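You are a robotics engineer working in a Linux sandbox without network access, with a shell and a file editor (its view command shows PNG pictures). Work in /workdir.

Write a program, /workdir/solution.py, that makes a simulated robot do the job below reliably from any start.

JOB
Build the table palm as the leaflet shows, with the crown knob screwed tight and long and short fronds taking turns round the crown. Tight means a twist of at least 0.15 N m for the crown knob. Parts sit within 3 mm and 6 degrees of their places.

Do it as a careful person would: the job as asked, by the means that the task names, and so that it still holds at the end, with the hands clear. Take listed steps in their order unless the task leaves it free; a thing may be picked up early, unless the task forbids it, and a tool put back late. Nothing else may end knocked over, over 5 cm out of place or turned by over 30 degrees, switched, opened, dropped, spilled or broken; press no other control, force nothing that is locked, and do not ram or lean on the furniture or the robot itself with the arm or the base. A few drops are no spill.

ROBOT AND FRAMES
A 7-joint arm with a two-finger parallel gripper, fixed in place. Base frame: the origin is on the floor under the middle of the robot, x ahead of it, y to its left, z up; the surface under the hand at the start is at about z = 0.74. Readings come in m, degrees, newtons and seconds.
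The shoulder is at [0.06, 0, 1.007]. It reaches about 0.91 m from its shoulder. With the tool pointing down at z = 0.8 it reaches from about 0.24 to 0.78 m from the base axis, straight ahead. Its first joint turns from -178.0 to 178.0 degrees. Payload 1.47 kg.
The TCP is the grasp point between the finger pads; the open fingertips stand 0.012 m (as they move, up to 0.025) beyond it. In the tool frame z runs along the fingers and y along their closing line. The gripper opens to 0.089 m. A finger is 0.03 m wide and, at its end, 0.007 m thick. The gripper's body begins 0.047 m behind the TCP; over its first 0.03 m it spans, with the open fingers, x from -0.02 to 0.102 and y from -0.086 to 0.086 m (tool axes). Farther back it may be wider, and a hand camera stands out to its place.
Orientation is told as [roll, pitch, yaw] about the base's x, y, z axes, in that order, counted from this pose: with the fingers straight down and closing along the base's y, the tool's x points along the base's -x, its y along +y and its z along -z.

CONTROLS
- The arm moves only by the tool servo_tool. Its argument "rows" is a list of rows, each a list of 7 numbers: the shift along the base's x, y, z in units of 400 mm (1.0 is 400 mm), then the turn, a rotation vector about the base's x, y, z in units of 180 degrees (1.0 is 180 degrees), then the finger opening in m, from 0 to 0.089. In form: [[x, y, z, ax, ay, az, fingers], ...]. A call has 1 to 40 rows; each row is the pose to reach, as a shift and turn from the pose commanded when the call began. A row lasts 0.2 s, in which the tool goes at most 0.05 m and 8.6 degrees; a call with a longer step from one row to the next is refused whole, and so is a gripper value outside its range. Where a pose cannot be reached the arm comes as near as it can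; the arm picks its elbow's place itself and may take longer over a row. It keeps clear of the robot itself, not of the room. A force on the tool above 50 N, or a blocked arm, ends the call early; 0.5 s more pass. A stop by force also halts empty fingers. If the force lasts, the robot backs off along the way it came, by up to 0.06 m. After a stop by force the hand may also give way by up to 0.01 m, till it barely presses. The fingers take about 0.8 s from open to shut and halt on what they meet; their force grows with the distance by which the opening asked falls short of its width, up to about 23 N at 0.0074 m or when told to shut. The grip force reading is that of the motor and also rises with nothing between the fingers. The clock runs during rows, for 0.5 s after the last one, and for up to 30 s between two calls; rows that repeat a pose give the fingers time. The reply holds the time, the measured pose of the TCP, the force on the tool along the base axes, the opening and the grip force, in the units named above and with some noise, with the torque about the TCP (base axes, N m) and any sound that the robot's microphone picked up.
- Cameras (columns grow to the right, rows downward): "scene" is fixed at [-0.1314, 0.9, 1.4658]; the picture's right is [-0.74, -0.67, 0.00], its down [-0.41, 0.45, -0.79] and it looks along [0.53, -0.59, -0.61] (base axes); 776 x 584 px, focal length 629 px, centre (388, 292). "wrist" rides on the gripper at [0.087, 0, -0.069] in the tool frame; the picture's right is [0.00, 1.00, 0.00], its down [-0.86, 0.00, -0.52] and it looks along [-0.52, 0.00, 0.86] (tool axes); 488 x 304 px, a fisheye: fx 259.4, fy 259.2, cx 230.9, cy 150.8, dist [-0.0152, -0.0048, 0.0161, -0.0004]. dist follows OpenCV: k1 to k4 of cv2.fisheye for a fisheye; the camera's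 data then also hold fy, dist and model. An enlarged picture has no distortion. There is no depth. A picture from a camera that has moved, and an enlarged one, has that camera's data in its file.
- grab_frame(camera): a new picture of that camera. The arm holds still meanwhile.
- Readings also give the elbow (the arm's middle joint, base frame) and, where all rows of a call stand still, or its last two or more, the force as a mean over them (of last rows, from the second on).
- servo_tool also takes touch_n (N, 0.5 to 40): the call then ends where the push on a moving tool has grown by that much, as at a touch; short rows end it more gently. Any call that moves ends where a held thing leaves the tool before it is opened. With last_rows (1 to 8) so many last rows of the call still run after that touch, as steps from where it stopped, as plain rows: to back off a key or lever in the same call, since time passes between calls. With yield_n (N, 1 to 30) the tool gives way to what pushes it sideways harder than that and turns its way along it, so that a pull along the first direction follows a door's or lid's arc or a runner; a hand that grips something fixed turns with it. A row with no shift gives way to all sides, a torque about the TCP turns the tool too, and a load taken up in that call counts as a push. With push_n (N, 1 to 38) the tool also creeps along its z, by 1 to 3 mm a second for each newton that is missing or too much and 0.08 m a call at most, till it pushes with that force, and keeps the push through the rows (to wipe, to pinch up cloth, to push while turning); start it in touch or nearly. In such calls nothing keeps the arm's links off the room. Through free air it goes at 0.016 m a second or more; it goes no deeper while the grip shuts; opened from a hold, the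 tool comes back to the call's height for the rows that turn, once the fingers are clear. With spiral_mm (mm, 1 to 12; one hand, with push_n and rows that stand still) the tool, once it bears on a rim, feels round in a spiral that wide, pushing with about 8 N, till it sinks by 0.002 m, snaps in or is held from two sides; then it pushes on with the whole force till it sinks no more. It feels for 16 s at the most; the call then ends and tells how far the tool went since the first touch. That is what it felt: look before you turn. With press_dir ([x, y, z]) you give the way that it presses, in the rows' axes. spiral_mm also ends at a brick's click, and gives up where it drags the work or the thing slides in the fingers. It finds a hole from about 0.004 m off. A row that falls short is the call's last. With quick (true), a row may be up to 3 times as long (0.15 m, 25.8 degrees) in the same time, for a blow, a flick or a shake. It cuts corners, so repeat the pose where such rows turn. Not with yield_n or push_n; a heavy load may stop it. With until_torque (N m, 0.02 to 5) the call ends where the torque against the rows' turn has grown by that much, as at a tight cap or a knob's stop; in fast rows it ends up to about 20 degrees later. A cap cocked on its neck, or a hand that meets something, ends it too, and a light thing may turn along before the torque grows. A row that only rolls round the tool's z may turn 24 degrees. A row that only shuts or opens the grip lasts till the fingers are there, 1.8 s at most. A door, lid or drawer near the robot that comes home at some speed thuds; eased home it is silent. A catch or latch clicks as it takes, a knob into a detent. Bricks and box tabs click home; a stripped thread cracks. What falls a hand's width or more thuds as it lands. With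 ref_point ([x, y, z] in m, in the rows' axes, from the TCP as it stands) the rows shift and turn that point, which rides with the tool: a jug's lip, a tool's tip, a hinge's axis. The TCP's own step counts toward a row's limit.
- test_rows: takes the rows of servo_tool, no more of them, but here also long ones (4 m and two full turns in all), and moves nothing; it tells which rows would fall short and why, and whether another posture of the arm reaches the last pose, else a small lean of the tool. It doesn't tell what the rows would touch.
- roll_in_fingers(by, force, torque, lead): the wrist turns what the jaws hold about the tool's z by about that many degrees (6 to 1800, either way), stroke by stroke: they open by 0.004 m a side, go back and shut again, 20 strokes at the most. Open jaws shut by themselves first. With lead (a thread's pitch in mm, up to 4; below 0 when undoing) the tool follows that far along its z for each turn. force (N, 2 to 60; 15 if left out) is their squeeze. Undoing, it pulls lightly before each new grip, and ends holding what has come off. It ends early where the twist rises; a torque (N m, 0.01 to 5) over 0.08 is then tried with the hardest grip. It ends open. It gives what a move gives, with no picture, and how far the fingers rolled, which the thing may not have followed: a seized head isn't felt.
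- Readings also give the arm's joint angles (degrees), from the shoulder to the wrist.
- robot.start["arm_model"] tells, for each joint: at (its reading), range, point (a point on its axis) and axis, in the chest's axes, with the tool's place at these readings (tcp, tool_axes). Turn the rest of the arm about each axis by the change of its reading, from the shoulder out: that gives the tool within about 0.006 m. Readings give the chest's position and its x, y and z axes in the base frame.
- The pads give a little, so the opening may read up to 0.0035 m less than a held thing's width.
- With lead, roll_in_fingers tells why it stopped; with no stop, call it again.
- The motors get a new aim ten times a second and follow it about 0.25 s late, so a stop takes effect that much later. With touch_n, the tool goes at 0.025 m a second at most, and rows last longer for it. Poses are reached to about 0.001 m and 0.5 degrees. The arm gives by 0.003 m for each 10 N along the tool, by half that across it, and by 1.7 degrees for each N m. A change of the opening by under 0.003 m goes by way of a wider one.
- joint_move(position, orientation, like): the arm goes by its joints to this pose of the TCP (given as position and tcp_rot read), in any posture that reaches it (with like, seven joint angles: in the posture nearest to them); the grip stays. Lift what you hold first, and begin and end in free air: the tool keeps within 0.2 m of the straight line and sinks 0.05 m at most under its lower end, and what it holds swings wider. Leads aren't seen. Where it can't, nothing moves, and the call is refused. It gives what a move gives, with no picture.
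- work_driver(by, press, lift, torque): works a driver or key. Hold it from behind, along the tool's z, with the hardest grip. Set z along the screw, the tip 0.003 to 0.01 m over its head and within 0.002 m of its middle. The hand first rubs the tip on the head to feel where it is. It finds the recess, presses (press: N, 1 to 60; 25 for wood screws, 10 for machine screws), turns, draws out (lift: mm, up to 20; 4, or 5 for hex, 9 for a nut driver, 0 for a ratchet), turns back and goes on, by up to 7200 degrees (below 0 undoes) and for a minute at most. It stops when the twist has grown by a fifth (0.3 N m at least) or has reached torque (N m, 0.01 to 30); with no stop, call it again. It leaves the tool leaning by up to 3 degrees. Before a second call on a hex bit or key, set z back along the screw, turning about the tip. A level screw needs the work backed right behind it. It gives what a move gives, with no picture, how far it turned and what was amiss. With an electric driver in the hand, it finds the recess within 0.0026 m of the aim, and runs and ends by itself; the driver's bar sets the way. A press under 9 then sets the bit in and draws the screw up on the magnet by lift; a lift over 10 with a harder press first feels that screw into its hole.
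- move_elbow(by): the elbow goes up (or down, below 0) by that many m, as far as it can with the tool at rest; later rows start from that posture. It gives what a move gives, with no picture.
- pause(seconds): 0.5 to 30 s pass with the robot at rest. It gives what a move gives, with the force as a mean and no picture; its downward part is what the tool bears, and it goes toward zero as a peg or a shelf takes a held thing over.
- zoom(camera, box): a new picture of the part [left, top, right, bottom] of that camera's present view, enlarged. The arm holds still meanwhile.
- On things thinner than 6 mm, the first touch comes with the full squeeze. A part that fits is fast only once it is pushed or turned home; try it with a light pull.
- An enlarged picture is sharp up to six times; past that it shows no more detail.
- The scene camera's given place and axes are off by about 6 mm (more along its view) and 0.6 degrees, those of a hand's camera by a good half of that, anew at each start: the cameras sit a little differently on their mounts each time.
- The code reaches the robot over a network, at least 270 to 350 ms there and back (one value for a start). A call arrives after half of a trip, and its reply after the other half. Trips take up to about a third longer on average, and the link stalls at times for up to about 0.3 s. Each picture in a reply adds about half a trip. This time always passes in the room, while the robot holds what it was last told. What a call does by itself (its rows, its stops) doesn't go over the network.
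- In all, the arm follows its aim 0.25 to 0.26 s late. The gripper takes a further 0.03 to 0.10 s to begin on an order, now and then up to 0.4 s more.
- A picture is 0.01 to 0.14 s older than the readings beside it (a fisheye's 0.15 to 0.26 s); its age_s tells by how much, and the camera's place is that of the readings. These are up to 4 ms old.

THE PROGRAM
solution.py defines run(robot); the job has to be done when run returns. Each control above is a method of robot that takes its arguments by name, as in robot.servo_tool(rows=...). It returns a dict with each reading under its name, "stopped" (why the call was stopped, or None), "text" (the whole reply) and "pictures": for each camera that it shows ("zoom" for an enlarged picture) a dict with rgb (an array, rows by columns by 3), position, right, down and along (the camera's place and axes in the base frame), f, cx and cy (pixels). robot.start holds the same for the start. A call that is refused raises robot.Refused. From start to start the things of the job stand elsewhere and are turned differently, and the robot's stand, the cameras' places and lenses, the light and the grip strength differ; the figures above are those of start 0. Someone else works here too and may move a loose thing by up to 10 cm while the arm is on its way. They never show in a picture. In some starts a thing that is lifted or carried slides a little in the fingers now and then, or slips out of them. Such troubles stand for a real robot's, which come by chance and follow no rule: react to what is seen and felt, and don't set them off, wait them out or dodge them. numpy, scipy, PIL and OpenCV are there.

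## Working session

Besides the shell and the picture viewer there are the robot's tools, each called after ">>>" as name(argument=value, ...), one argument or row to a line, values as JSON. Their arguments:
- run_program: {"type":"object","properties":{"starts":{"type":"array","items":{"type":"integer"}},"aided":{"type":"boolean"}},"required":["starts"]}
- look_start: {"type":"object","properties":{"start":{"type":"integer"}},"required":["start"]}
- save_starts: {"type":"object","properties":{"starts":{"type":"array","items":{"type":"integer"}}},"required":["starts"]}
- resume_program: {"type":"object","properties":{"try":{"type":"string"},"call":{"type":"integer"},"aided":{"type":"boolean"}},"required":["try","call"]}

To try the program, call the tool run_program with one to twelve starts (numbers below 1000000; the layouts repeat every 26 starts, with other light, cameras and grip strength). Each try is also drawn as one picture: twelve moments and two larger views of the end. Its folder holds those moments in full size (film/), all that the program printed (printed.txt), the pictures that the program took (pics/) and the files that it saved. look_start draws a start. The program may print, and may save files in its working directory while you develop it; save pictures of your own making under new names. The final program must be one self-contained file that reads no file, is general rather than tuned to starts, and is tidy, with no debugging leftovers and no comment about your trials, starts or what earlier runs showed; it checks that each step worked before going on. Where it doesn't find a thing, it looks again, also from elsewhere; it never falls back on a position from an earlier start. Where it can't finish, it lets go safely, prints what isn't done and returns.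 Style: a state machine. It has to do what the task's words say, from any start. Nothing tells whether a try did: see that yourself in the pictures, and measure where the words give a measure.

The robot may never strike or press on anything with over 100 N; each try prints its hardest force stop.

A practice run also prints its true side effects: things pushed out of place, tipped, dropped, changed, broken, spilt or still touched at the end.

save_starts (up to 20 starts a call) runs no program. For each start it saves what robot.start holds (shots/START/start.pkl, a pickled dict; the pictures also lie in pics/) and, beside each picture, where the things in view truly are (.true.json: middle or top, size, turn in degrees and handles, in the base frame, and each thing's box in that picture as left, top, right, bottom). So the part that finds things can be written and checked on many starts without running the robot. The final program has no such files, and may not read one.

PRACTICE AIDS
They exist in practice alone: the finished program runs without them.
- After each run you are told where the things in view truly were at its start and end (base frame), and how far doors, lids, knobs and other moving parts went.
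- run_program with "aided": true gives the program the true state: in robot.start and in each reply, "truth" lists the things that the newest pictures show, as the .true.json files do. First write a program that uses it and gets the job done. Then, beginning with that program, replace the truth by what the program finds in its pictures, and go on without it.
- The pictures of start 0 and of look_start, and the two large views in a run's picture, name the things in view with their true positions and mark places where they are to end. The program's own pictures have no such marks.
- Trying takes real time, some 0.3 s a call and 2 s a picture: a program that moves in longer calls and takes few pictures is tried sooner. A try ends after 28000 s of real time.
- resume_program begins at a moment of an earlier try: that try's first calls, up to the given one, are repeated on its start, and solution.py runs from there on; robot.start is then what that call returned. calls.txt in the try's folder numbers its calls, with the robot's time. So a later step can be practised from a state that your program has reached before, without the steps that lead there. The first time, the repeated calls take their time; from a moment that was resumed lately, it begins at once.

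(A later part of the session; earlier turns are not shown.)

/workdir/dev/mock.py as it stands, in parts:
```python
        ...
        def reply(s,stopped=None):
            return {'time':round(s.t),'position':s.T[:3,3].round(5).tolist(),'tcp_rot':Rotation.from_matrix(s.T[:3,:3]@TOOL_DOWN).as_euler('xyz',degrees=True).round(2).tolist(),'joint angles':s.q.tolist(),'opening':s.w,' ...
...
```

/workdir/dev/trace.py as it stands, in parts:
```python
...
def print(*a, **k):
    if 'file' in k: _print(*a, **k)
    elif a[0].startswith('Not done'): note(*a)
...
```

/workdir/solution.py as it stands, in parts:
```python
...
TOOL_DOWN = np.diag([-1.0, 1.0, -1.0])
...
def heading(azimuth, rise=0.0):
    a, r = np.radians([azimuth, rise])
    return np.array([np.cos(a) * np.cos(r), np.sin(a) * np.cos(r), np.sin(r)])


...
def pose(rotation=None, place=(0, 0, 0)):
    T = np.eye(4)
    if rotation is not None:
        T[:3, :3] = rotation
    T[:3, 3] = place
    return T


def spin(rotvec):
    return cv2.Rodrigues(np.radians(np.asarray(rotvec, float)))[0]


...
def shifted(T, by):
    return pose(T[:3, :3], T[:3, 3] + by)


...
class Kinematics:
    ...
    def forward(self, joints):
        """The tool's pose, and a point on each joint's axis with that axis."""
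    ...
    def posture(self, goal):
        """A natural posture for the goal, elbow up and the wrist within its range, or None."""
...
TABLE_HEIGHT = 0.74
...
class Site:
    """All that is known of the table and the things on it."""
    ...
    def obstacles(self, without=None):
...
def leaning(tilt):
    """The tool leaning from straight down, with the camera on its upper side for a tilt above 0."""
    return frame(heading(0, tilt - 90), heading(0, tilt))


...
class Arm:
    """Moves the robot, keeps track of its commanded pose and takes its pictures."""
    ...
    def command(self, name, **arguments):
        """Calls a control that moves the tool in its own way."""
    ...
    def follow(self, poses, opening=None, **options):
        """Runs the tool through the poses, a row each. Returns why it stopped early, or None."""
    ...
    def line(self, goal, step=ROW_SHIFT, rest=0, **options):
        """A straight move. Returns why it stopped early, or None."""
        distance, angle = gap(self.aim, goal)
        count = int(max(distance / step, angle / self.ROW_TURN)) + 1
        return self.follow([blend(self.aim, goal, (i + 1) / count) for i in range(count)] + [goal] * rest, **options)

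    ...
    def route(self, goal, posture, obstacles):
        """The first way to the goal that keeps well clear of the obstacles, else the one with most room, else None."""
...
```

```bash
cd /workdir && cat src/g_plan.py; cat dev/dbg.py dev/trace.py
```

```text
# ---------------------------------------------------------------- choosing how to hold a part and where to put it

RELEASE = 0.008


class Hold:
    """A way to hold a part: the tool's pose in the part's frame, and the part's width between the fingers."""

    def __init__(self, rotation, contact, aside, depth, width, cost, about=0):
        """The contact lies aside of the pads' middle line and by depth within the fingertips.

        A round part is held alike from all sides: about tells from which, and its goals are meant for the plain hold.
        """
        self.plain = pose(rotation, contact + rotation @ [-aside, 0, depth - finger_tip(width)])
        self.grasp = pose(spin(about * Z)) @ self.plain
        self.pivot, self.width, self.cost = contact, width, cost

    def as_held(self, in_hand):
        """This hold with the part as it really sits in the hand."""
        hold = copy.copy(self)
        hold.grasp, hold.plain = inverse(in_hand), self.plain @ inverse(in_hand @ self.grasp)
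        return hold


def leaning(tilt):
    """The tool leaning from straight down, with the camera on its upper side for a tilt above 0."""
    return frame(heading(0, tilt - 90), heading(0, tilt))


@functools.lru_cache(None)
def upright_holds(kind):
    """Across a round part that stands on the table, from above or leaning."""
    holds = []
    for azimuth, tilt in itertools.product(range(0, 360, 15), (0, 10, 20, 30, 40, -10, -20)):
        aside = -np.clip(0.0004 * tilt, -0.008, 0.008)
        _, cosine, sine = heading(90, abs(tilt))
        depth = (kind.grip_height - kind.tip_height - (0.015 - abs(aside)) * sine) / cosine
        holds.append(Hold(leaning(tilt), kind.grip_height * Z, aside, depth, kind.width, abs(tilt) / 8, azimuth))
    return holds


@functools.lru_cache(None)
def turning_holds(kind):
    """Across a round part from any direction, so that the wrist can tip it; or on its two faces, to get it out of a corner."""
    contacts = [(kind.grip_height, kind.width, 0)] + [(0.014, 0.034, 3)] * (kind is SECTION)
    holds = [(leaning(tilt), height * Z, aside, depth, width, cost + 300 * (0.014 - depth + abs(aside)))
             for (height, width, cost), tilt, aside, depth in itertools.product(
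                 contacts, range(-180, 180, 10), (-0.009, 0, 0.009), (0.005, 0.014))]
    holds += [(frame(side * X, camera * Y), kind.middle, 0, depth, kind.height, 8 - 300 * depth)
              for side, camera, depth in itertools.product((1, -1), (1, -1), (-0.004, 0.002, 0.008))]
    return [Hold(*hold, azimuth) for hold in holds for azimuth in range(0, 360, 15)]


def sparing(kind, holds):
    """The holds in which the fingers keep off the blade, dearer the closer they come to it."""
    for hold in holds:
        room = min(kind.blade.hand(hold.grasp, hold.width + spare, Planner.APPROACH) for spare in (0, 0.016))
        hold.cost += 6 * max(1 - room / 0.004, 0) ** 2 if room > 0 else np.inf
    return [hold for hold in holds if hold.cost < np.inf]


@functools.lru_cache(None)
def flank_holds(kind):
    """On the two flanks of a frond's stalk, from any side, and best with the camera on the side of the blade."""
    holds, stalk = [], np.linspace(kind.heel, kind.neck, 40)
    places = np.arange(-0.005, 0.027, 0.0035)
    for lean, camera, tips in itertools.product(range(-180, 180, 10), (1, -1), grid(places, [0], places)):
        hold = Hold(frame(heading(0, lean - 90), camera * heading(0, lean)), tips, 0, 0, Frond.THICKNESS, 0.0)
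        x, _, z = apply(inverse(hold.grasp), stalk).T
        depth = finger_tip(hold.width) - z
        covered = (np.abs(x) < 0.013) & (depth > 0.001)
        length = covered.mean() * np.linalg.norm(kind.neck - kind.heel)
        if length > 0.012 and 0.004 < depth[covered].mean() < 0.018 and abs(x[covered].mean()) < 0.008:
            hold.pivot = stalk[covered].mean(0)
            hold.cost = 600 * max(0.022 - length, 0) + 80 * np.linalg.norm(hold.pivot) + 1.5 * (camera < 0)
            holds.append(hold)
    return sparing(kind, holds)


@functools.lru_cache(None)
def edge_holds(kind):
    """On the back and the belly of a frond's stalk, for a frond that lies on its side."""
    holds, along = [], unit(kind.neck - kind.heel)
    for side, camera, lean, share, aside, depth in itertools.product(
            (1, -1), (1, -1), range(0, 61, 10), (0.35, 0.5, 0.65), (-0.008, -0.004, 0, 0.004, 0.008), (0.002, 0.005, 0.008)):
        _, cosine, sine = heading(90, lean)
        rotation = frame(-cosine * side * Y - sine * along, camera * (cosine * along - sine * side * Y))
        holds.append(Hold(rotation, kind.heel + share * (kind.neck - kind.heel), aside, depth, Frond.BREADTH,
                          8 + 500 * (0.008 - depth) + 200 * abs(aside) + 3 * (camera < 0)))
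    return sparing(kind, holds)


def levelling(frond):
    """The least roll of a frond about its stalk after which fingers that shut level meet two sides of the stalk squarely."""
    kind = frond.kind
    along = unit(kind.neck - kind.heel)
    roll = np.degrees(np.arctan2(frond.pose[2, 1], frond.pose[2, :3] @ np.cross(along, Y)))
    return nudged(np.eye(4), np.r_[0, 0, 0, (90 * round(roll / 90) - roll) * along], kind.heel)


def parked(holder, yaw):
    """A frond as it stands in this holder."""
    return holder @ pose(spin(yaw * Z), (Frond.TAB - HOLDER_HEIGHT) * Z)


def on_tip(kind, place, yaw, pitch):
    """A frond with the tip of its blade on this place."""
    turn = spin(yaw * Z) @ spin(pitch * Y)
    return pose(turn, place - (turn @ kind.tip) * [1, 1, 0] - (kind.blade_cloud @ turn[2]).min() * Z)


def laying_down(kind, hold, goal, shares, press=0.0):
    """Tool poses that swing a frond from the tip of its blade down onto its belly, while it turns between the pads."""
    start, on_pads = goal @ hold.grasp, apply(inverse(hold.grasp), hold.pivot)
    yaw, pitch = azimuth_of(goal[:3, 1]) - 90, np.degrees(np.arctan2(-goal[2, 0], goal[2, 2]))
    tip = apply(goal, kind.tip) * [1, 1, 0] + apply(goal, kind.blade_cloud)[:, 2].min() * Z
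    rising = unit(np.cross(start[:3, 2], -Z)) * max(angle_between(start[:3, 2], -Z) - 25, 0)
    path = []
    for share in shares:
        pivot = apply(on_tip(kind, tip, yaw, pitch + share * (kind.belly_pitch + 5 - pitch)), hold.pivot)
        turn = spin(share ** 1.5 * rising) @ start[:3, :3]
        path.append(pose(turn, pivot + press * unit(tip - pivot) - turn @ on_pads))
    return path


def backed(tool, distance):
    return shifted(tool, -distance * tool[:3, 2])


def tightness(room):
    """The cost of having only so much room."""
    return np.inf if room < 0 else 12 * max(1 - room / 0.008, 0) ** 2 + 2 * max(1 - room / 0.025, 0)


class Plan:
    """How to pick a part up, how it turns as the fingers shut, and the pose to bring it to."""

    def __init__(self, hold, opening, twist, goal, cost):
        self.hold, self.opening, self.twist, self.goal, self.cost = hold, opening, twist, goal, cost


class Planner:
    """Finds the holds that leave the hand most room, both where a part lies and where it is to go."""
    APPROACH, DROP = 0.055, 0.007

    def __init__(self, arm, site, part, failed=(), twist=np.eye(4), holds=None):
        self.arm, self.site, self.part, self.holds = arm, site, part, holds
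        self.twist, self.lying = twist, part.pose @ twist
        self.failed = [tool for tool in failed if gap(tool, part.pose)[0] < 0.1]
        self.obstacles = site.obstacles(without=part)

    def effort(self, *tools):
        """The cost of the arm's postures for these tool poses."""
        model, cost = self.arm.joints_model, 0.0
        for tool in tools:
            joints = model.posture(tool)
            room = -1 if joints is None else self.obstacles.arm(model.links(joints))
            if room < 0.005:
                return np.inf
            cost = max(cost, 12 * model.strain(joints) ** 2 + abs(joints[6]) / 120 + abs(joints[2]) / 15 + tightness(room / 4))
        return cost

    def effort_to_pick(self, hold):
        tool = self.lying @ hold.grasp
        lifted = shifted(tool, self.APPROACH * Z)
        return self.effort(tool, backed(tool, self.APPROACH), lifted) + tightness(self.obstacles.hand(lifted, hold.width))

    def picks(self):
        """The holds that the hand has room for where the part lies, with cost and opening, the cheapest first."""
        around, picks = self.obstacles.within(self.part.middle, 0.3), []
        for hold in self.holds or self.usual_holds():
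            tool = self.lying @ hold.grasp
            if tool[2, 2] > -0.3 or (self.holds and abs(tool[2, 1]) > 0.55):
                continue
            cost = hold.cost + 20 * abs(tool[2, 1]) * bool(self.holds) + 10 * sum(gap(tool, other)[0] < 0.015 and gap(tool, other)[1] < 25 for other in self.failed)
            wide = tightness(around.hand(tool, hold.width + 0.016, self.APPROACH))
            narrow = np.inf if wide < 3 else 3 + tightness(around.hand(tool, hold.width + 0.009, self.APPROACH))
            if min(wide, narrow) < np.inf:
                picks.append((cost + min(wide, narrow), hold.width + (0.016 if wide <= narrow else 0.009), hold))
        return sorted(picks, key=lambda pick: pick[0])

    def usual_holds(self):
        kind = self.part.kind
        if isinstance(kind, Frond):
            return flank_holds(kind) if abs(self.lying[2, 1]) < 0.7 else edge_holds(kind)
        return upright_holds(kind)

    def best(self, goals, picks=None, limit=np.inf, steepest=72, onward=lambda hold, goal: []):
        """The cheapest plan that brings the part to one of the goals, or None. onward gives the tool's poses from there on."""
        def crowding(around, tools):
            cost = 0.0
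            for tool, spare in itertools.product(tools, (RELEASE, 0)):
                if cost < np.inf:
                    cost = max(cost, tightness(around.hand(tool, hold.width + spare, self.APPROACH)))
            return cost

        surroundings = [self.obstacles.within(goal[:3, 3], 0.28) for goal in goals]
        best, tried, downs = None, 0, np.reshape([-goal[2, :3] for goal in goals], (-1, 3))
        for cost, opening, hold in self.picks if picks is None else picks:
            if cost >= limit or tried > 400:
                break
            ends = [(crowding(surroundings[k], [goals[k] @ hold.plain]), goals[k], surroundings[k])
                    for k in np.flatnonzero(downs @ hold.plain[:3, 2] > np.cos(np.radians(steepest)))]
            ends = sorted((end for end in ends if cost + end[0] < limit), key=lambda end: end[0])
            if not ends:
                continue
            cost += self.effort_to_pick(hold) if self.arm.load is None else 0
            tried += 1
            for extra, goal, around in ends:
                if cost + extra < limit - 1:
                    end, later = goal @ hold.plain, onward(hold, goal)
                    total = cost + max(extra, crowding(around, later)) + self.effort(end, shifted(end, 0.06 * Z), *later)
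                    tried += 1
                    if total < limit:
                        best, limit = Plan(hold, opening, self.twist, end @ inverse(hold.grasp), total), total
        return best

    def can_pick(self):
        return any(cost + self.effort_to_pick(hold) < 28 for cost, _, hold in self.picks[:25])

    def on_rod(self, height):
        return [pose(spin(yaw * Z), [*self.site.pot[:2, 3], height]) for yaw in range(0, 360, 30)]

    def to_thread(self):
        return self.best(self.on_rod(self.site.pot[2, 3] + Site.ROD_LENGTH))

    def to_screw(self):
        straight = [pick for pick in self.picks if pick[2].grasp[2, 2] < -0.999]
        return self.best(self.on_rod(self.site.pot[2, 3] + Site.ROD_LENGTH), straight)

    def to_plant(self):
        return self.best(self.site.free_slots(self.part.kind), limit=55,
                         onward=lambda hold, goal: [shifted(goal @ hold.grasp, 0.03 * Z)])

    def to_park(self):
        """Into an empty holder, from where the frond can be taken in another hold."""
        taken = [self.site.holder_of(part) for part in self.site.loose]
        goals = [parked(holder, yaw) for holder in self.site.holders() for yaw in (0, 180)
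                 if not any(other is not None and gap(other, holder)[0] < 0.01 for other in taken)
                 and not (self.part.cornered and self.site.from_palm(holder[:3, 3]) < 0.1)]
        blade = self.part.kind.blade_cloud
        return self.best([goal for goal in goals if self.obstacles.cloud(apply(goal, blade)) > 0.006])

    def free_places(self, radius, count):
        """The places on the table, in easy reach, that have most room round them."""
        shoulder = self.site.shoulder * [1, 1, 0]
        places = np.array([shoulder + r * heading(azimuth) for r in np.arange(0.3, 0.65, 0.02) for azimuth in range(-60, 71, 2)])
        places[:, 2] = self.site.floor(places)
        level = np.array([np.ptp(self.site.floor(place + circle(radius, count=16))) == 0 for place in places])
        standing = self.obstacles.points[self.obstacles.points[:, 2] > self.site.table + BOARD_HEIGHT + 0.002]
        room = np.minimum(cKDTree(standing[:, :2]).query(places[:, :2])[0], 1.5 * self.site.inside(places))
        if isinstance(self.part.kind, Frond):
            room = np.minimum(room, self.site.from_palm(places))
        score = np.minimum(room, radius + 0.07) - 0.04 * ~level - 0.03 * np.linalg.norm(places - self.part.middle, axis=1)
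        chosen = []
        for place in places[np.argsort(-score)]:
            if len(chosen) < count and all(np.linalg.norm(place - other) > 0.06 for other in chosen):
                chosen.append(place)
        return chosen

    def may_lie(self, T):
        """Whether the part would lie there on one level, well on the table and clear of all else."""
        points = apply(T, self.part.kind.cloud)
        return (np.ptp(self.site.floor(points)) == 0 and self.site.inside(points).min() > 0.01
                and self.obstacles.cloud(points + 0.025 * Z) > 0.015)

    def to_turn_over(self):
        """Onto the tip of its blade at a free place, best leaning a little to the side of its belly."""
        kind = self.part.kind
        tips = [(place + 0.06 * heading(yaw), yaw) for place in self.free_places(0.07, 4) for yaw in range(0, 360, 30)]
        tips = [tip for tip in tips if self.may_lie(on_tip(kind, *tip, kind.belly_pitch))][:24]
        x, _, z = kind.tip - (kind.heel + kind.neck) / 2
        for lean, limit in ((-14, 18), (-4, 24), (6, 35), (16, np.inf)):
            goals = [on_tip(kind, *tip, 90 + np.degrees(np.arctan2(z, x)) + lean) for tip in tips]
            plan = self.best(goals, self.picks[:150], limit, 88, lambda hold, goal: laying_down(kind, hold, goal, (0.5, 1)))
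            if plan is not None:
                return plan
        return None

    def to_stand(self, picks=None):
        """A round part to a free place, so nearly upright that it settles so; else onto its side, as a first step."""
        kind, places = self.part.kind, self.free_places(0.04, 3)
        most = 15 if kind.width < 1.5 * kind.height else 30
        steps = [((0,), 18, 62), ((15, -15), 22, 62), ((0, most, -most), np.inf, 72)]
        if self.part.tilt > 150 or not self.part.moved:
            steps += [((kind.tilts[1], -kind.tilts[1]), limit, steepest) for limit, steepest in ((22, 62), (np.inf, 72))]
        for tilts, limit, steepest in steps:
            goals = [kind.resting(tilt, azimuth_of(place - self.site.shoulder) + turn, place + self.DROP * Z)
                     for place, tilt, turn in itertools.product(places, tilts, range(0, 360, 45))]
            plan = self.best(goals, picks, limit, steepest)
            if plan is not None:
                return plan
        return None

    def to_move(self, picks=None):
        """To a free place, a frond with its tab towards the robot: best as it lies, or on its belly if it stood."""
        kind = self.part.kind
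        if isinstance(kind, Round):
            return self.to_stand(picks)
        places = self.free_places(kind.reach, 4)
        best = spin(kind.belly_pitch * Y) if self.lying[2, 2] > 0.9 else self.lying[:3, :3]
        for lying, drop in [(best, 0)] + [(rest[:3, :3], self.DROP) for rest in kind.rests[:-1] if picks]:
            goals = []
            for place, turn in itertools.product(places, range(-60, 61, 30)):
                goal = pose(spin((azimuth_of(place - self.site.shoulder) + turn - azimuth_of(lying[:, 0])) * Z) @ lying)
                lowest = apply(goal, kind.points)[:, 2].min()
                goals.append(shifted(goal, place - apply(goal, kind.middle) * [1, 1, 0] + (drop - lowest) * Z))
            plan = self.best([goal for goal in goals if self.may_lie(goal)], picks)
            if plan is not None:
                return plan
        return None

    def way_up(self, tool, width):
        """The level shift after which the part is lifted without catching under anything."""
        def cost(aside):
            path = np.vstack([np.linspace(0, aside, 8), aside + np.linspace(0, 0.06 * Z, 15)]) + 0.004 * Z
            near = self.obstacles.tree.query(np.vstack([cloud + shift for shift in path]), distance_upper_bound=0.004)[0]
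            return np.isfinite(near).sum() + 200 * np.linalg.norm(aside)

        cloud = self.part.cloud
        asides = [distance * heading(azimuth) for distance in (0.015, 0.03, 0.05) for azimuth in range(0, 360, 30)]
        return min([np.zeros(3)] + [aside for aside in asides if all(
            self.obstacles.hand(shifted(tool, share * aside + 0.004 * Z), width, self.APPROACH) > 0.002 for share in (0.5, 1))], key=cost)
# ---- debug layer (development only)
import pickle as _pk, time as _time
LOG = []
TAG = ['']
_shoot = Arm.shoot
def _logged_shoot(self, target, radius):
    v = _shoot(self, target, radius)
    e = dict(tag=TAG[0], raw=v.raw, f=v.focal, c=v.centre, told=v.told, tool=v.tool, opening=v.opening, off=self.camera.offsets[-1],
             target=np.array(target), time=self.reply.get('time'), truth=_TRUTH[0], n=_CALLS[0], mount=self.camera.mount.copy(), gains=self.camera.gains.copy(), joints=self.joints.copy())
    v.index = len(LOG); LOG.append(1)
    with open('views.pkl', 'ab') as f: _pk.dump(e, f)
    return v
Arm.shoot = _logged_shoot
_TRUTH = [None]; _CALLS = [0]
def note(*a):
    with open('notes.txt', 'a') as f: print(f'[{_CALLS[0]} v{len(LOG)}]', *a, file=f)
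class Spy:
    def __init__(self, robot):
        self._r = robot; self.start = robot.start; self.Refused = robot.Refused
        _TRUTH[0] = robot.start.get('truth')
        _pk.dump(dict(robot.start), open('start.pkl', 'wb'))
    def __getattr__(self, name):
        fn = getattr(self._r, name)
        def call(**k):
            _CALLS[0] += 1
            try: r = fn(**k)
            except self._r.Refused as e:
                with open('calls.log', 'a') as f: print(_CALLS[0], name, 'REFUSED', e, file=f)
                raise
            if r.get('truth') is not None and name in ('zoom', 'grab_frame'): _TRUTH[0] = r['truth']
            with open('calls.log', 'a') as f:
                print(_CALLS[0], TAG[0], name, {a: (len(b) if a == 'rows' else b) for a, b in k.items()}, 't', r.get('time'), r.get('position'), r.get('tcp_rot'), 'F', r.get('mean force', r.get('wrist_force')), 'M', r.get('moment'), 'w', r.get('opening'), r.get('grasp_force'),
                      'STOP ' + str(r['stopped']) if r.get('stopped') else '', [l for l in r.get('text', '').split('\n') if l.split(':')[0] not in _KNOWN][:6] if name != 'zoom' else '', file=f)
            return r
        return call
_KNOWN = {'time', 'position', 'tcp_rot', 'wrist_force', 'moment', 'opening', 'grasp_force', 'joint angles', 'elbow', 'chest position', 'chest axes', 'mean force', ''}
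np.set_printoptions(precision=4, suppress=True, linewidth=200)
# ---- tracing of the job (development only)
def _short(T):
    return f"{(T[:3,3]*1000).round(1)} yaw{azimuth_of(T[:3,0]):.0f} tilt{angle_between(T[:3,2],Z):.1f}"
def _truth_near(name, p):
    T = [t for t in (_TRUTH[0] or []) if name.split()[-1] in t['name']]
    if not T: return ''
    t = min(T, key=lambda t: np.linalg.norm(p - t['centre']))
    return f" | truth d{((p - t['centre'])*1000).round(1)} yaw{t['yaw']:.0f} tilt{t['tilt']}"
def _wrap_state(name):
    f = getattr(Job, name)
    def g(self):
        TAG[0] = name; t = _time.process_time()
        note('>>', name, self.part.kind.name if self.part else '', 't', self.arm.reply['time'])
        if name == 'pick':
            h = self.plan.hold; tool = self.part.pose @ h.grasp
            note('   plan', self.deliver.__name__, f'cost {self.plan.cost:.1f} tilt {angle_between(tool[:3,2],-Z):.0f}/{angle_between((self.plan.goal@h.grasp)[:3,2],-Z):.0f} tip', (apply(h.grasp, finger_tip(h.width)*Z)*1000).round(), 'x', h.grasp[:3,0].round(1), 'goal', _short(self.plan.goal))
        _pk.dump((name, _CALLS[0], len(LOG), self.site.table, self.site.pot, self.site.leaflet, self.site.rack, self.site.boards, [(p.kind.name, p.pose) for p in self.site.loose], [(p.kind.name, p.pose) for p in self.site.built],
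                  self.part and (self.part.kind.name, self.part.pose), self.in_hand, self.plan and self.plan.goal), open('states.pkl', 'ab'))
        try: r = f(self)
        except Trouble as e:
            note('!!', name, type(e).__name__, e); raise
        if name == 'map_table':
            note('   map', sorted((p.kind.name.split()[0][:4] + p.kind.name.split()[-1][:2], round(float(p.quality), 2)) for p in self.site.loose), 'cpu', round(_time.process_time() - t))
        if name == 'measure_crown': note('   crown', _short(self.site.crown().pose), _truth_near('slotted', self.site.crown().middle))
        if name == 'pick': note('   width', self.arm.width)
        return r
    g.__name__ = name
    setattr(Job, name, g)
for _n in [n for n, f in vars(Job).items() if callable(f) and getattr(f, '__code__', None) and f.__code__.co_argcount == 1 and n not in ('run', '__init__', 'update_views', 'load_bodies', 'check_load', 'check_pot', 'hold_over_rod', 'leave_loose', 'carry_low', 'carry')]: _wrap_state(_n)
_refit, _inhand, _fit_pot, _fit_frond = refit, fit_in_hand, fit_pot, fit_frond
def refit(views, part, site):
    r = _refit(views, part, site)
    note('   refit', None if r is None else f'q{r.quality:.2f} moved {gap(r.pose, part.pose)[0]*1000:.1f} ' + _short(r.pose) + _truth_near(r.kind.name, r.middle)); return r
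def fit_in_hand(view, part, site):
    T = _inhand(view, part, site); a = inverse(view.tool)
    note('   inhand', 'prior', _truth_near(part.kind.name, part.middle), 'KEPT' if T is part.pose else '', (((a @ T)[:3,3] - (a @ part.pose)[:3,3])*1000).round(1), rotvec_of((a @ T)[:3,:3] @ (a @ part.pose)[:3,:3].T).round(1), _truth_near(part.kind.name, apply(T, part.kind.middle))); return T
def fit_pot(views, T, *a, **k):
    r = _fit_pot(views, T, *a, **k)
    if TAG[0] not in ('calibrate',): note('   pot', None if r is None else ((r[:3,3] - T[:3,3])*1000).round(1))
    return r
def fit_frond(views, frond, site, covers, cells, **o):
    r = _fit_frond(views, frond, site, covers, cells, **o)
    if TAG[0] == 'check_frond':
        d = inverse(frond.pose) @ r.pose
        note('   planted', f'q{r.quality:.2f}', (d[:3,3]*1000).round(1), rotvec_of(d[:3,:3]).round(1), _truth_near(r.kind.name, apply(_JOB[0].plan.goal, r.kind.middle)))
    return r
_fit_crown, _on_trunk, _psthere, _fit_outline = fit_crown, on_trunk, palm_still_there, fit_outline
def fit_crown(views, site, covers=()):
    r = _fit_crown(views, site, covers); c = site.crown()
    note('   crownfit', None if r is None else (((r[:3,3]-c.pose[:3,3])*1000).round(1), round(wrap(azimuth_of(r[:3,0])-azimuth_of(c.pose[:3,0])),1), _truth_near('slotted', apply(r, c.kind.middle)), 'my yaw', round(azimuth_of(r[:3,0]),1))); return r
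def on_trunk(view, part):
    r = _on_trunk(view, part); note('   on_trunk', r, round(angle_between(view.eye-part.middle, Z)), _truth_near(part.kind.name, part.middle)); return r
def fit_outline(views, shape, T, *a, **k):
    r = _fit_outline(views, shape, T, *a, **k)
    if shape is KNOB and TAG[0] in ('tighten', 'plant', 'check_knob'): note('   knobfit', ((r[0][:3,3]-T[:3,3])*1000).round(1), round(r[1],2), round(r[2],2), _truth_near('knob', apply(r[0], KNOB.middle)))
    return r
_press = Job.press_down
def _logged_press(self, tool, touch):
    r = _press(self, tool, touch); T = self.arm.tool @ self.in_hand
    note('   press', touch, 'part at', (T[:3,3]*1000).round(1), 'off', ((self.arm.tool[:3,3]-tool[:3,3])*1000).round(1), 'F', self.arm.force); return r
Job.press_down = _logged_press
_print = print
def print(*a, **k):
    if 'file' in k: _print(*a, **k)
    elif a[0].startswith('Not done'): note(*a)
_fit_holder, _weight, _ease = fit_holder, Arm.weight, Arm.ease_grip
def fit_holder(views, holder, site):
    r = _fit_holder(views, holder, site); note('   holder', None if r is None else ((r[:3,3]-holder[:3,3])*1000).round(1)); return r
def _w(self):
    r = _weight(self); note('   weight', round(r, 2)); return r
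def _e(self):
    w = self.width; _ease(self); note('   ease', w, self.width, self.reply['grasp_force'], self.force)
Arm.weight, Arm.ease_grip = _w, _e
Job.PATIENCE = 8
_JOB = [None]
def run(robot):
    _JOB[0] = Job(Spy(robot)); _JOB[0].run(); note('END', len(_JOB[0].site.built), _JOB[0].arm.reply['time'], 'cpu', round(_time.process_time()))
```

View /workdir/start0/pics/000_scene.png

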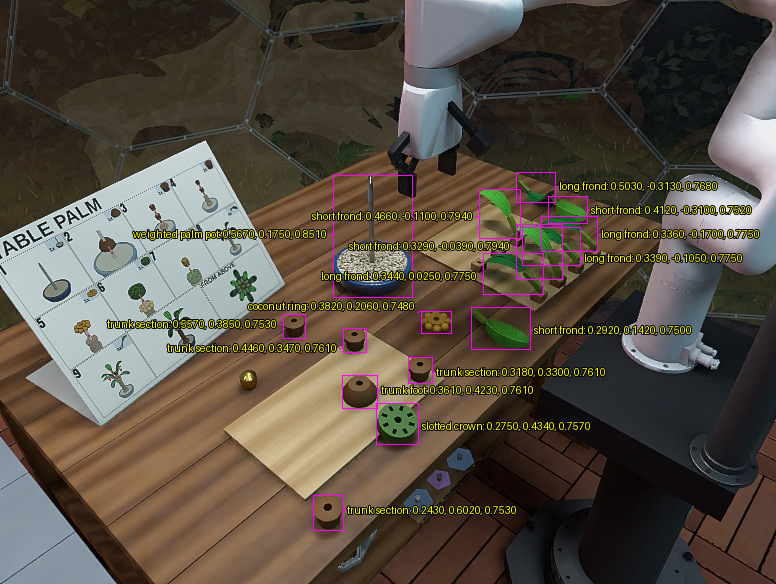

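```bash
cd /workdir && cat dev/w10.py dev/w11.py; grep -h "leant\|was blocked" runs/0*/calls.log | cut -c1-420 | head -30; ls runs | tail -30
```

```text
import sys;sys.path.insert(0,'/workdir/dev')
from off import *
for run,call in (('020_start113',1142),('020_start111',973),('020_start115',854),('018_start55',248),('017_start26',1306),('017_start26',1272),('017_start26',687),('018_start58',274)):
    st=pickle.load(open(f'/workdir/runs/{run}/start.pkl','rb'));K=Kinematics(st);C=calls(run);T=C[call][0];j=K.posture(T);S=states(run);site=[s for s in S if s['call']<=call][-1]['site']
    E=[(e['n'],e['joints']) for e in stream(f'/workdir/runs/{run}/views.pkl')];near=min(E,key=lambda e:abs(e[0]-call))
    print(run,call,'posture',j.round(),'seen',near[0],near[1].round(),'pot',site.pot[:2,3].round(2),len(site.built),'leaflet',site.leaflet[:2,3].round(2),round(azimuth_of(site.leaflet[:3,0])))
    for q in (j,near[1]):
        p=K.forward(q)[1];print('   elbow',p[3].round(3),'wrist',p[4].round(3),'clear',round(site.obstacles().arm(K.links(q)),3))
import sys;sys.path.insert(0,'/workdir/dev')
from off import *
import os
R=[]
for d in sorted(glob.glob('/workdir/runs/020_start*')):
    st=pickle.load(open(d+'/start.pkl','rb'));K=Kinematics(st)
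    for e in stream(d+'/views.pkl'):
        j=K.posture(e['tool']);q=e['joints']
        if j is None: continue
        a,b=K.forward(j)[1],K.forward(q)[1]
        R.append((d[-3:],e['n'],e['tag'],j,q,np.linalg.norm(a[3]-b[3]),a[3][2]-b[3][2],np.linalg.norm(a[4]-b[4])))
pickle.dump(R,open('/tmp/elb.pkl','wb'))
dev=np.array([r[5] for r in R]);j7=np.array([abs(r[3][6]) for r in R]);dz=np.array([r[6] for r in R])
print(len(R),np.percentile(dev,[25,50,75,90,97,100]).round(3),np.percentile(dz,[25,50,75,90,97,100]).round(3))
for a in range(0,180,30): m=(j7>=a)&(j7<a+30);print(a,m.sum(),np.percentile(dev[m],[25,50,75,90,100]).round(3))
for s,a,b in (('113',1090,1200),('115',800,880),('111',925,1000)):
    for r in R:
        if r[0]==s and a<r[1]<b: print(r[0],r[1],r[2][:9],r[3].round().astype(int),r[4].round().astype(int),round(r[5],3),round(r[6],3))
182 park servo_tool {'rows': 10, 'touch_n': 3} t 290.6 [0.4439, -0.0228, 0.8178] [-43.1, -31.9, -66.3] F [0.3, 0.4, 0.1] M [-0.05, 0.0, 0.03] w 0.0126 23.1 STOP stopped in row 5: the force on the tool changed by as much as was asked; the commanded pose now lies on the row's line, as far along as the tool got ["joints allow a turn about the tool's z of: [320.0, -130.0]", 'the wrist leant on something, up to 5 N', "sto
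183 park servo_tool {'rows': 6, 'touch_n': 3} t 291.8 [0.4437, -0.0223, 0.8175] [-43.1, -31.7, -66.2] F [-1.0, 0.6, 0.7] M [-0.02, 0.05, -0.04] w 0.0126 22.8 STOP stopped in row 2: the force on the tool changed by as much as was asked; the commanded pose now lies on the row's line, as far along as the tool got ["joints allow a turn about the tool's z of: [320.0, -130.0]", 'the wrist leant on something, up to 7 N', "s
189 park servo_tool {'rows': 6, 'touch_n': 3} t 300.4 [0.4411, -0.0238, 0.8061] [-43.1, -31.6, -66.8] F [0.7, -0.2, -1.2] M [-0.01, -0.03, 0.02] w 0.0126 22.6 STOP stopped in row 5: the force on the tool changed by as much as was asked; the commanded pose now lies on the row's line, as far along as the tool got ["joints allow a turn about the tool's z of: [310.0, -130.0]", 'the wrist leant on something, up to 7 N', "
190 park servo_tool {'rows': 3, 'touch_n': 3} t 301.9 [0.4409, -0.0232, 0.8018] [-43.1, -31.7, -66.3] F [2.0, -0.7, -0.4] M [0.02, -0.05, 0.07] w 0.0126 22.4 STOP stopped in row 3: the force on the tool changed by as much as was asked; the commanded pose now lies on the row's line, as far along as the tool got ["joints allow a turn about the tool's z of: [310.0, -130.0]", 'the wrist leant on something, up to 8 N', "s
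191 park servo_tool {'rows': 2, 'touch_n': 3} t 303.2 [0.441, -0.0227, 0.8018] [-43.1, -31.7, -66.2] F [1.7, 0.0, -0.2] M [0.01, -0.06, 0.03] w 0.0126 22.6 STOP stopped in row 2: the force on the tool changed by as much as was asked; the commanded pose now lies on the row's line, as far along as the tool got ["joints allow a turn about the tool's z of: [310.0, -130.0]", 'the wrist leant on something, up to 6 N', "sto
192 park servo_tool {'rows': 2, 'touch_n': 5} t 304.5 [0.4412, -0.0228, 0.8017] [-43.1, -31.6, -66.3] F [1.6, -0.2, -0.8] M [0.01, -0.03, 0.01] w 0.0126 23.3 STOP stopped in row 2: the force on the tool changed by as much as was asked; the commanded pose now lies on the row's line, as far along as the tool got ["joints allow a turn about the tool's z of: [310.0, -130.0]", 'the wrist leant on something, up to 8 N', "s
193 park servo_tool {'rows': 2} t 305.9 [0.4408, -0.023, 0.8026] [-43.4, -31.8, -66.2] F [0.32, 0.05, -0.02] M [-0.02, 0.01, 0.02] w 0.0204 0.1  ["joints allow a turn about the tool's z of: [310.0, -130.0]", 'the wrist leant on something, up to 9 N']
194 park servo_tool {'rows': 3} t 307.4 [0.4502, -0.0094, 0.8133] [-43.7, -31.8, -66.0] F [-0.6, 0.1, -0.4] M [-0.01, 0.0, 0.02] w 0.0204 0.0  ["joints allow a turn about the tool's z of: [310.0, -130.0]", 'the wrist leant on something, up to 6 N']
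195 park servo_tool {'rows': 1} t 308.4 [0.4698, 0.0133, 0.8353] [-43.1, -31.8, -66.3] F [0.5, -0.5, -1.3] M [-0.01, -0.01, -0.01] w 0.0204 0.1  ["joints allow a turn about the tool's z of: [310.0, -130.0]", 'the wrist leant on something, up to 6 N']
196 inspect servo_tool {'rows': 13} t 312.5 [0.2884, -0.0176, 0.9807] [-0.4, -5.9, -96.1] F [0.7, 0.5, 0.2] M [-0.02, 0.02, -0.02] w 0.0204 0.1  ["joints allow a turn about the tool's z of: [130.0, -180.0]", 'the wrist leant on something, up to 7 N']
687 turn_over servo_tool {'rows': 25} t 1321.0 [0.4128, 0.3288, 0.7968] [0.2, 25.3, -59.8] F [0.4, -0.5, 0.3] M [-0.01, 0.02, -0.04] w 0.0073 0.1  ["joints allow a turn about the tool's z of: [310.0, -60.0]", 'the wrist leant on something, up to 6 N']
1269 pick servo_tool {'rows': 32} t 2340.6 [0.3778, 0.3802, 0.8307] [28.4, -17.0, 107.0] F [-0.8, -0.6, 0.5] M [-0.01, -0.02, 0.0] w 0.0289 0.1  ["joints allow a turn about the tool's z of: [80.0, -320.0]", 'the forearm leant on something, up to 5 N']
1270 pick servo_tool {'rows': 1} t 2341.6 [0.378, 0.3797, 0.831] [28.4, -16.9, 106.9] F [-0.03, -0.23, -0.51] M [-0.02, 0.01, 0.02] w 0.0289 0.1  ["joints allow a turn about the tool's z of: [80.0, -320.0]", 'the forearm leant on something, up to 5 N']
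1272 pick servo_tool {'rows': 1} t 2344.4 [0.3689, 0.3806, 0.8176] [27.0, -17.4, 107.8] F [0.5, -0.7, 0.0] M [-0.02, 0.03, -0.03] w 0.0289 0.0  ["joints allow a turn about the tool's z of: [80.0, -320.0]", 'the forearm leant on something, up to 12 N']
1297 park servo_tool {'rows': 6, 'touch_n': 3} t 2383.5 [0.3044, 0.0492, 0.8125] [54.8, 44.4, 132.5] F [-0.6, 0.7, 0.8] M [-0.02, 0.02, 0.0] w 0.0133 27.8 STOP stopped in row 2: the force on the tool changed by as much as was asked; the commanded pose now lies on the row's line, as far along as the tool got ["joints allow a turn about the tool's z of: [50.0, -360.0]", 'the forearm leant on something, up to 5 N', "sto
1302 park servo_tool {'rows': 10, 'touch_n': 3} t 2390.4 [0.3015, 0.047, 0.8104] [54.8, 44.4, 132.4] F [-0.6, 0.1, 0.0] M [0.01, 0.02, 0.03] w 0.0133 27.3 STOP stopped in row 6: the force on the tool changed by as much as was asked; the commanded pose now lies on the row's line, as far along as the tool got ["joints allow a turn about the tool's z of: [50.0, -360.0]", 'the forearm leant on something, up to 5 N', "sto
1303 park servo_tool {'rows': 6, 'touch_n': 3} t 2392.6 [0.3047, 0.053, 0.7976] [53.8, 44.5, 132.6] F [-0.1, -1.2, -0.2] M [-0.04, 0.01, 0.01] w 0.0133 28.3 STOP stopped in row 6: the force on the tool changed by as much as was asked; the commanded pose now lies on the row's line, as far along as the tool got ["joints allow a turn about the tool's z of: [50.0, -350.0]", 'the forearm leant on something, up to 44 N', '
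1304 park servo_tool {'rows': 3, 'touch_n': 3} t 2394.0 [0.3054, 0.0541, 0.7976] [53.4, 44.4, 132.4] F [1.0, -1.5, -1.0] M [-0.05, -0.01, 0.03] w 0.0133 27.6 STOP stopped in row 2: the force on the tool changed by as much as was asked; the commanded pose now lies on the row's line, as far along as the tool got ["joints allow a turn about the tool's z of: [50.0, -350.0]", 'the forearm leant on something, up to 27 N', 
1305 park servo_tool {'rows': 2, 'touch_n': 5} t 2395.3 [0.3055, 0.0558, 0.7977] [53.8, 44.5, 132.7] F [1.1, -3.2, 0.1] M [-0.09, 0.0, 0.04] w 0.0133 27.5 STOP stopped in row 2: the force on the tool changed by as much as was asked; the commanded pose now lies on the row's line, as far along as the tool got ["joints allow a turn about the tool's z of: [50.0, -350.0]", 'the forearm leant on something, up to 35 N', 'ha
1306 park servo_tool {'rows': 2} t 2396.8 [0.3046, 0.056, 0.7977] [53.9, 44.4, 132.6] F [0.12, -0.24, -0.14] M [-0.02, 0.01, 0.0] w 0.0214 0.0  ["joints allow a turn about the tool's z of: [50.0, -350.0]", 'the forearm leant on something, up to 24 N', 'hardest press of base, trunk or arm so far: 43 N']
1307 park servo_tool {'rows': 3} t 2398.3 [0.3092, 0.0711, 0.8048] [54.5, 44.5, 132.7] F [-0.3, 0.6, -0.7] M [0.01, 0.0, 0.02] w 0.0214 0.2  ["joints allow a turn about the tool's z of: [50.0, -360.0]", 'the forearm leant on something, up to 24 N', 'hardest press of base, trunk or arm so far: 43 N']
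1308 park servo_tool {'rows': 1} t 2399.3 [0.3226, 0.1003, 0.8205] [54.6, 44.5, 132.6] F [0.5, -0.5, 0.5] M [0.0, 0.01, -0.01] w 0.0214 0.1  ["joints allow a turn about the tool's z of: [50.0, -360.0]", 'the forearm leant on something, up to 7 N', 'hardest press of base, trunk or arm so far: 43 N']
248 inspect servo_tool {'rows': 15} t 484.9 [0.6479, 0.4586, 0.9175] [0.9, 53.0, -88.6] F [0.2, 1.1, -0.3] M [0.01, 0.0, -0.01] w 0.0816 0.1 STOP stopped in row 15: the arm was blocked; the commanded pose is now the measured one ["joints allow a turn about the tool's z of: [270.0, -130.0]", 'the forearm leant on something, up to 18 N', 'stops so far: 1', 'stopped in row 15: the arm was blocked; the commanded pose is 
249 inspect move_elbow {'by': 0.15} t 487.4 [0.6482, 0.4577, 0.9174] [0.9, 53.0, -88.6] F [0.0, -0.2, 0.9] M [-0.01, 0.01, 0.0] w 0.0816 0.0  ['out of reach, approached as far as the arm can: row 1', 'the forearm leant on something, up to 5 N', 'stops so far: 1']
274 lift servo_tool {'rows': 2} t 507.1 [0.4389, 0.4062, 0.9333] [13.9, 41.2, -112.8] F [-22.5, 21.9, -12.1] M [-1.12, -1.93, -1.89] w 0.0579 24.5 STOP stopped in row 2: the arm was blocked; the commanded pose is now the measured one ["joints allow a turn about the tool's z of: [250.0, -220.0]", 'stops so far: 1', 'stopped in row 2: the arm was blocked; the commanded pose is now the measured one']
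278 lift servo_tool {'rows': 3} t 514.0 [0.367, 0.4639, 0.9897] [16.7, 45.0, -101.9] F [-25.8, 13.8, 8.4] M [-1.25, -1.28, -1.84] w 0.0579 25.3 STOP stopped in row 3: the arm was blocked; the commanded pose is now the measured one ["joints allow a turn about the tool's z of: [250.0, -220.0]", 'stops so far: 2', 'stopped in row 3: the arm was blocked; the commanded pose is now the measured one']
279 lift servo_tool {'rows': 1} t 515.8 [0.3706, 0.4683, 0.9607] [12.7, 43.1, -107.4] F [-29.5, 11.0, -22.8] M [0.23, -2.67, -1.88] w 0.0579 24.7 STOP stopped in row 1: the arm was blocked; the commanded pose is now the measured one ["joints allow a turn about the tool's z of: [170.0, -190.0]", 'stops so far: 3', 'stopped in row 1: the arm was blocked; the commanded pose is now the measured one']
973 pick servo_tool {'rows': 40} t 1967.5 [0.2932, -0.2077, 1.0436] [0.3, 26.6, -1.0] F [-0.5, 0.0, 0.1] M [-0.03, -0.02, 0.02] w 0.0247 0.0 STOP stopped in row 40: the arm was blocked (upper arm on something outside); the commanded pose is now the measured one ["joints allow a turn about the tool's z of: [120.0, -320.0]", 'the upper arm leant on something, up to 50 N', 'hardest press of base, trunk or arm so far: 49
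974 pick move_elbow {'by': 0.15} t 1969.2 [0.2939, -0.2073, 1.0431] [0.3, 26.7, -1.0] F [0.5, 0.6, 0.0] M [0.01, -0.01, 0.03] w 0.0247 0.0  ['the upper arm leant on something, up to 23 N', 'hardest press of base, trunk or arm so far: 49 N', 'stops so far: 1']
1141 pick servo_tool {'rows': 9, 'touch_n': 4} t 2168.4 [0.4469, 0.4089, 0.7955] [0.1, 32.0, 0.2] F [0.7, -0.4, 0.6] M [-0.01, -0.01, -0.01] w 0.0238 0.1  ["joints allow a turn about the tool's z of: [320.0, -60.0]", 'the forearm leant on something, up to 21 N']
018_start52
018_start53
018_start54
018_start55
018_start56
018_start58
018_start61
018_start62
019_start78
019_start79
019_start80
019_start81
019_start82
019_start83
019_start84
019_start85
019_start86
019_start87
019_start88
019_start89
020_start104
020_start106
020_start107
020_start108
020_start109
020_start110
020_start111
020_start113
020_start114
020_start115
```

```bash
cd /workdir && cat dev/build.py && cat > dev/x_elbow.py <<'EOF'
# ---- experiment
import pickle
def run(robot):
    arm = Arm(robot); K = arm.joints_model
    site = Site(TABLE_HEIGHT, K.shoulder); ob = site.obstacles()
    data = []
    def log(tag, planned=None):
        p = K.posture(arm.tool)
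        e = K.forward(arm.joints)[1][3]
        dev = -1 if p is None else np.linalg.norm(K.forward(p)[1][3] - e)
        data.append((tag, arm.tool.copy(), arm.joints.copy(), arm.reply.get('elbow')))
        with open('log.txt', 'a') as f:
            print(tag, 't', arm.reply['time'], 'J', arm.joints.round().astype(int), 'plan', None if p is None else p.round().astype(int), 'dev %.3f' % dev, 'elbow', arm.reply.get('elbow'), e.round(3), arm.reply.get('stopped'),
                  [l for l in arm.reply.get('text','').split('\n') if 'reach' in l or 'leant' in l or 'elbow ' in l], file=f)
    def go(goal, tag):
        path = arm.route(goal, K.posture(goal), ob)
        for i in range(0, len(path), 5):
            arm.follow(path[i:i+5]); log(tag + f' r{i}')
    def P(az, r, z, side, tilt):
        return pose(spin(side * Z) @ leaning(tilt), K.shoulder * [1,1,0] + r * heading(az) + z * Z)
    log('start')
    k = 0
    for goal in [P(20, .42, 1.05, 20, 0), P(20, .42, 1.05, 170, 20), P(40, .5, 1.05, 200, 30), P(0, .45, 1.05, -150, 30), P(30, .5, 1.05, 120, 45), P(10, .45, 1.05, -80, 45), P(45, .55, 1.05, -110, 35), P(10, .45, 1.05, 10, 10)]:
        if K.posture(goal) is None: continue
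        k += 1
        go(goal, f'go{k}')
        arm.follow([arm.aim] * 6); log('still')
        if k % 2:
            arm.command('move_elbow', by=0.2); log('move_elbow')
        else:
            p = K.posture(arm.tool)
            angles = Rotation.from_matrix(arm.tool[:3, :3] @ TOOL_DOWN).as_euler("xyz", degrees=True)
            try:
                arm.command("joint_move", position=arm.tool[:3, 3].tolist(), orientation=angles.tolist(), like=p.tolist()); log('joint_move')
            except Trouble as t:
                print(t)
        arm.follow([arm.aim] * 6); log('still')
        arm.line(shifted(arm.aim, -0.05 * Z), step=0.005); log('down')
        arm.line(shifted(arm.aim, 0.05 * Z), step=0.025); log('up')
    pickle.dump(data, open('data.pkl', 'wb'))
EOF
python dev/build.py dev/x_elbow.py && tail -5 solution.py
```

```text
import sys,glob
parts=sorted(glob.glob('/workdir/src/[a-z]_*.py'))
s=''.join(open(p).read() for p in parts)
open('/workdir/dev/sol.py','w').write(s)
for extra in sys.argv[1:]: s+='\n\n'+open(extra).read()
open('/workdir/solution.py','w').write(s)
compile(s,'solution.py','exec');print(len(s.split('\n')),'lines')
2591 lines
                print(t)
        arm.follow([arm.aim] * 6); log('still')
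        arm.line(shifted(arm.aim, -0.05 * Z), step=0.005); log('down')
        arm.line(shifted(arm.aim, 0.05 * Z), step=0.025); log('up')
    pickle.dump(data, open('data.pkl', 'wb'))
```

>>> run_program(
  starts=[0],
  aided=true,
)

```text
start 0: the program ran to its end; ended at 141 s after 75 calls; force stops 0; side effects: none; picture: runs/021_start0/film.png
truly, at the start (base frame, m): weighted palm pot middle [0.567, 0.175, 0.851], turned 162.0 degrees; trunk foot middle [0.361, 0.423, 0.761], turned 94.0 degrees; trunk section middle [0.446, 0.347, 0.761], turned -179.0 degrees; trunk section middle [0.557, 0.385, 0.753], turned 161.0 degrees; trunk section middle [0.318, 0.33, 0.761], turned -145.0 degrees; trunk section middle [0.243, 0.602, 0.753], turned -34.0 degrees; coconut ring middle [0.382, 0.206, 0.748], turned -93.0 degrees; slotted crown middle [0.275, 0.434, 0.757], turned 73.0 degrees; long frond middle [0.344, 0.025, 0.775], turned -2.0 degrees; short frond middle [0.292, 0.142, 0.75], turned -153.0 degrees; long frond middle [0.339, -0.105, 0.775], turned -2.0 degrees; short frond middle [0.329, -0.039, 0.794], turned -2.0 degrees; long frond middle [0.503, -0.313, 0.768], turned 157.0 degrees; short frond middle [0.412, -0.31, 0.752], turned -167.0 degrees; long frond middle [0.336, -0.17, 0.775], turned -2.0 degrees; short frond middle [0.466, -0.11, 0.794], turned -2.0 degrees
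truly, at the end (base frame, m): weighted palm pot middle [0.567, 0.175, 0.851], turned 162.0 degrees; trunk foot middle [0.361, 0.423, 0.761], turned 94.0 degrees; trunk section middle [0.446, 0.347, 0.761], turned -179.0 degrees; trunk section middle [0.557, 0.385, 0.753], turned 161.0 degrees; trunk section middle [0.318, 0.33, 0.761], turned -145.0 degrees; trunk section middle [0.243, 0.602, 0.753], turned -34.0 degrees; coconut ring middle [0.382, 0.206, 0.748], turned -93.0 degrees; slotted crown middle [0.275, 0.434, 0.757], turned 73.0 degrees; long frond middle [0.344, 0.025, 0.775], turned -2.0 degrees; short frond middle [0.292, 0.142, 0.75], turned -153.0 degrees; long frond middle [0.339, -0.105, 0.775], turned -2.0 degrees; short frond middle [0.329, -0.039, 0.794], turned -2.0 degrees; long frond middle [0.503, -0.313, 0.768], turned 157.0 degrees; short frond middle [0.412, -0.31, 0.752], turned -167.0 degrees; long frond middle [0.336, -0.17, 0.775], turned -2.0 degrees; short frond middle [0.466, -0.11, 0.794], turned -2.0 degrees
```

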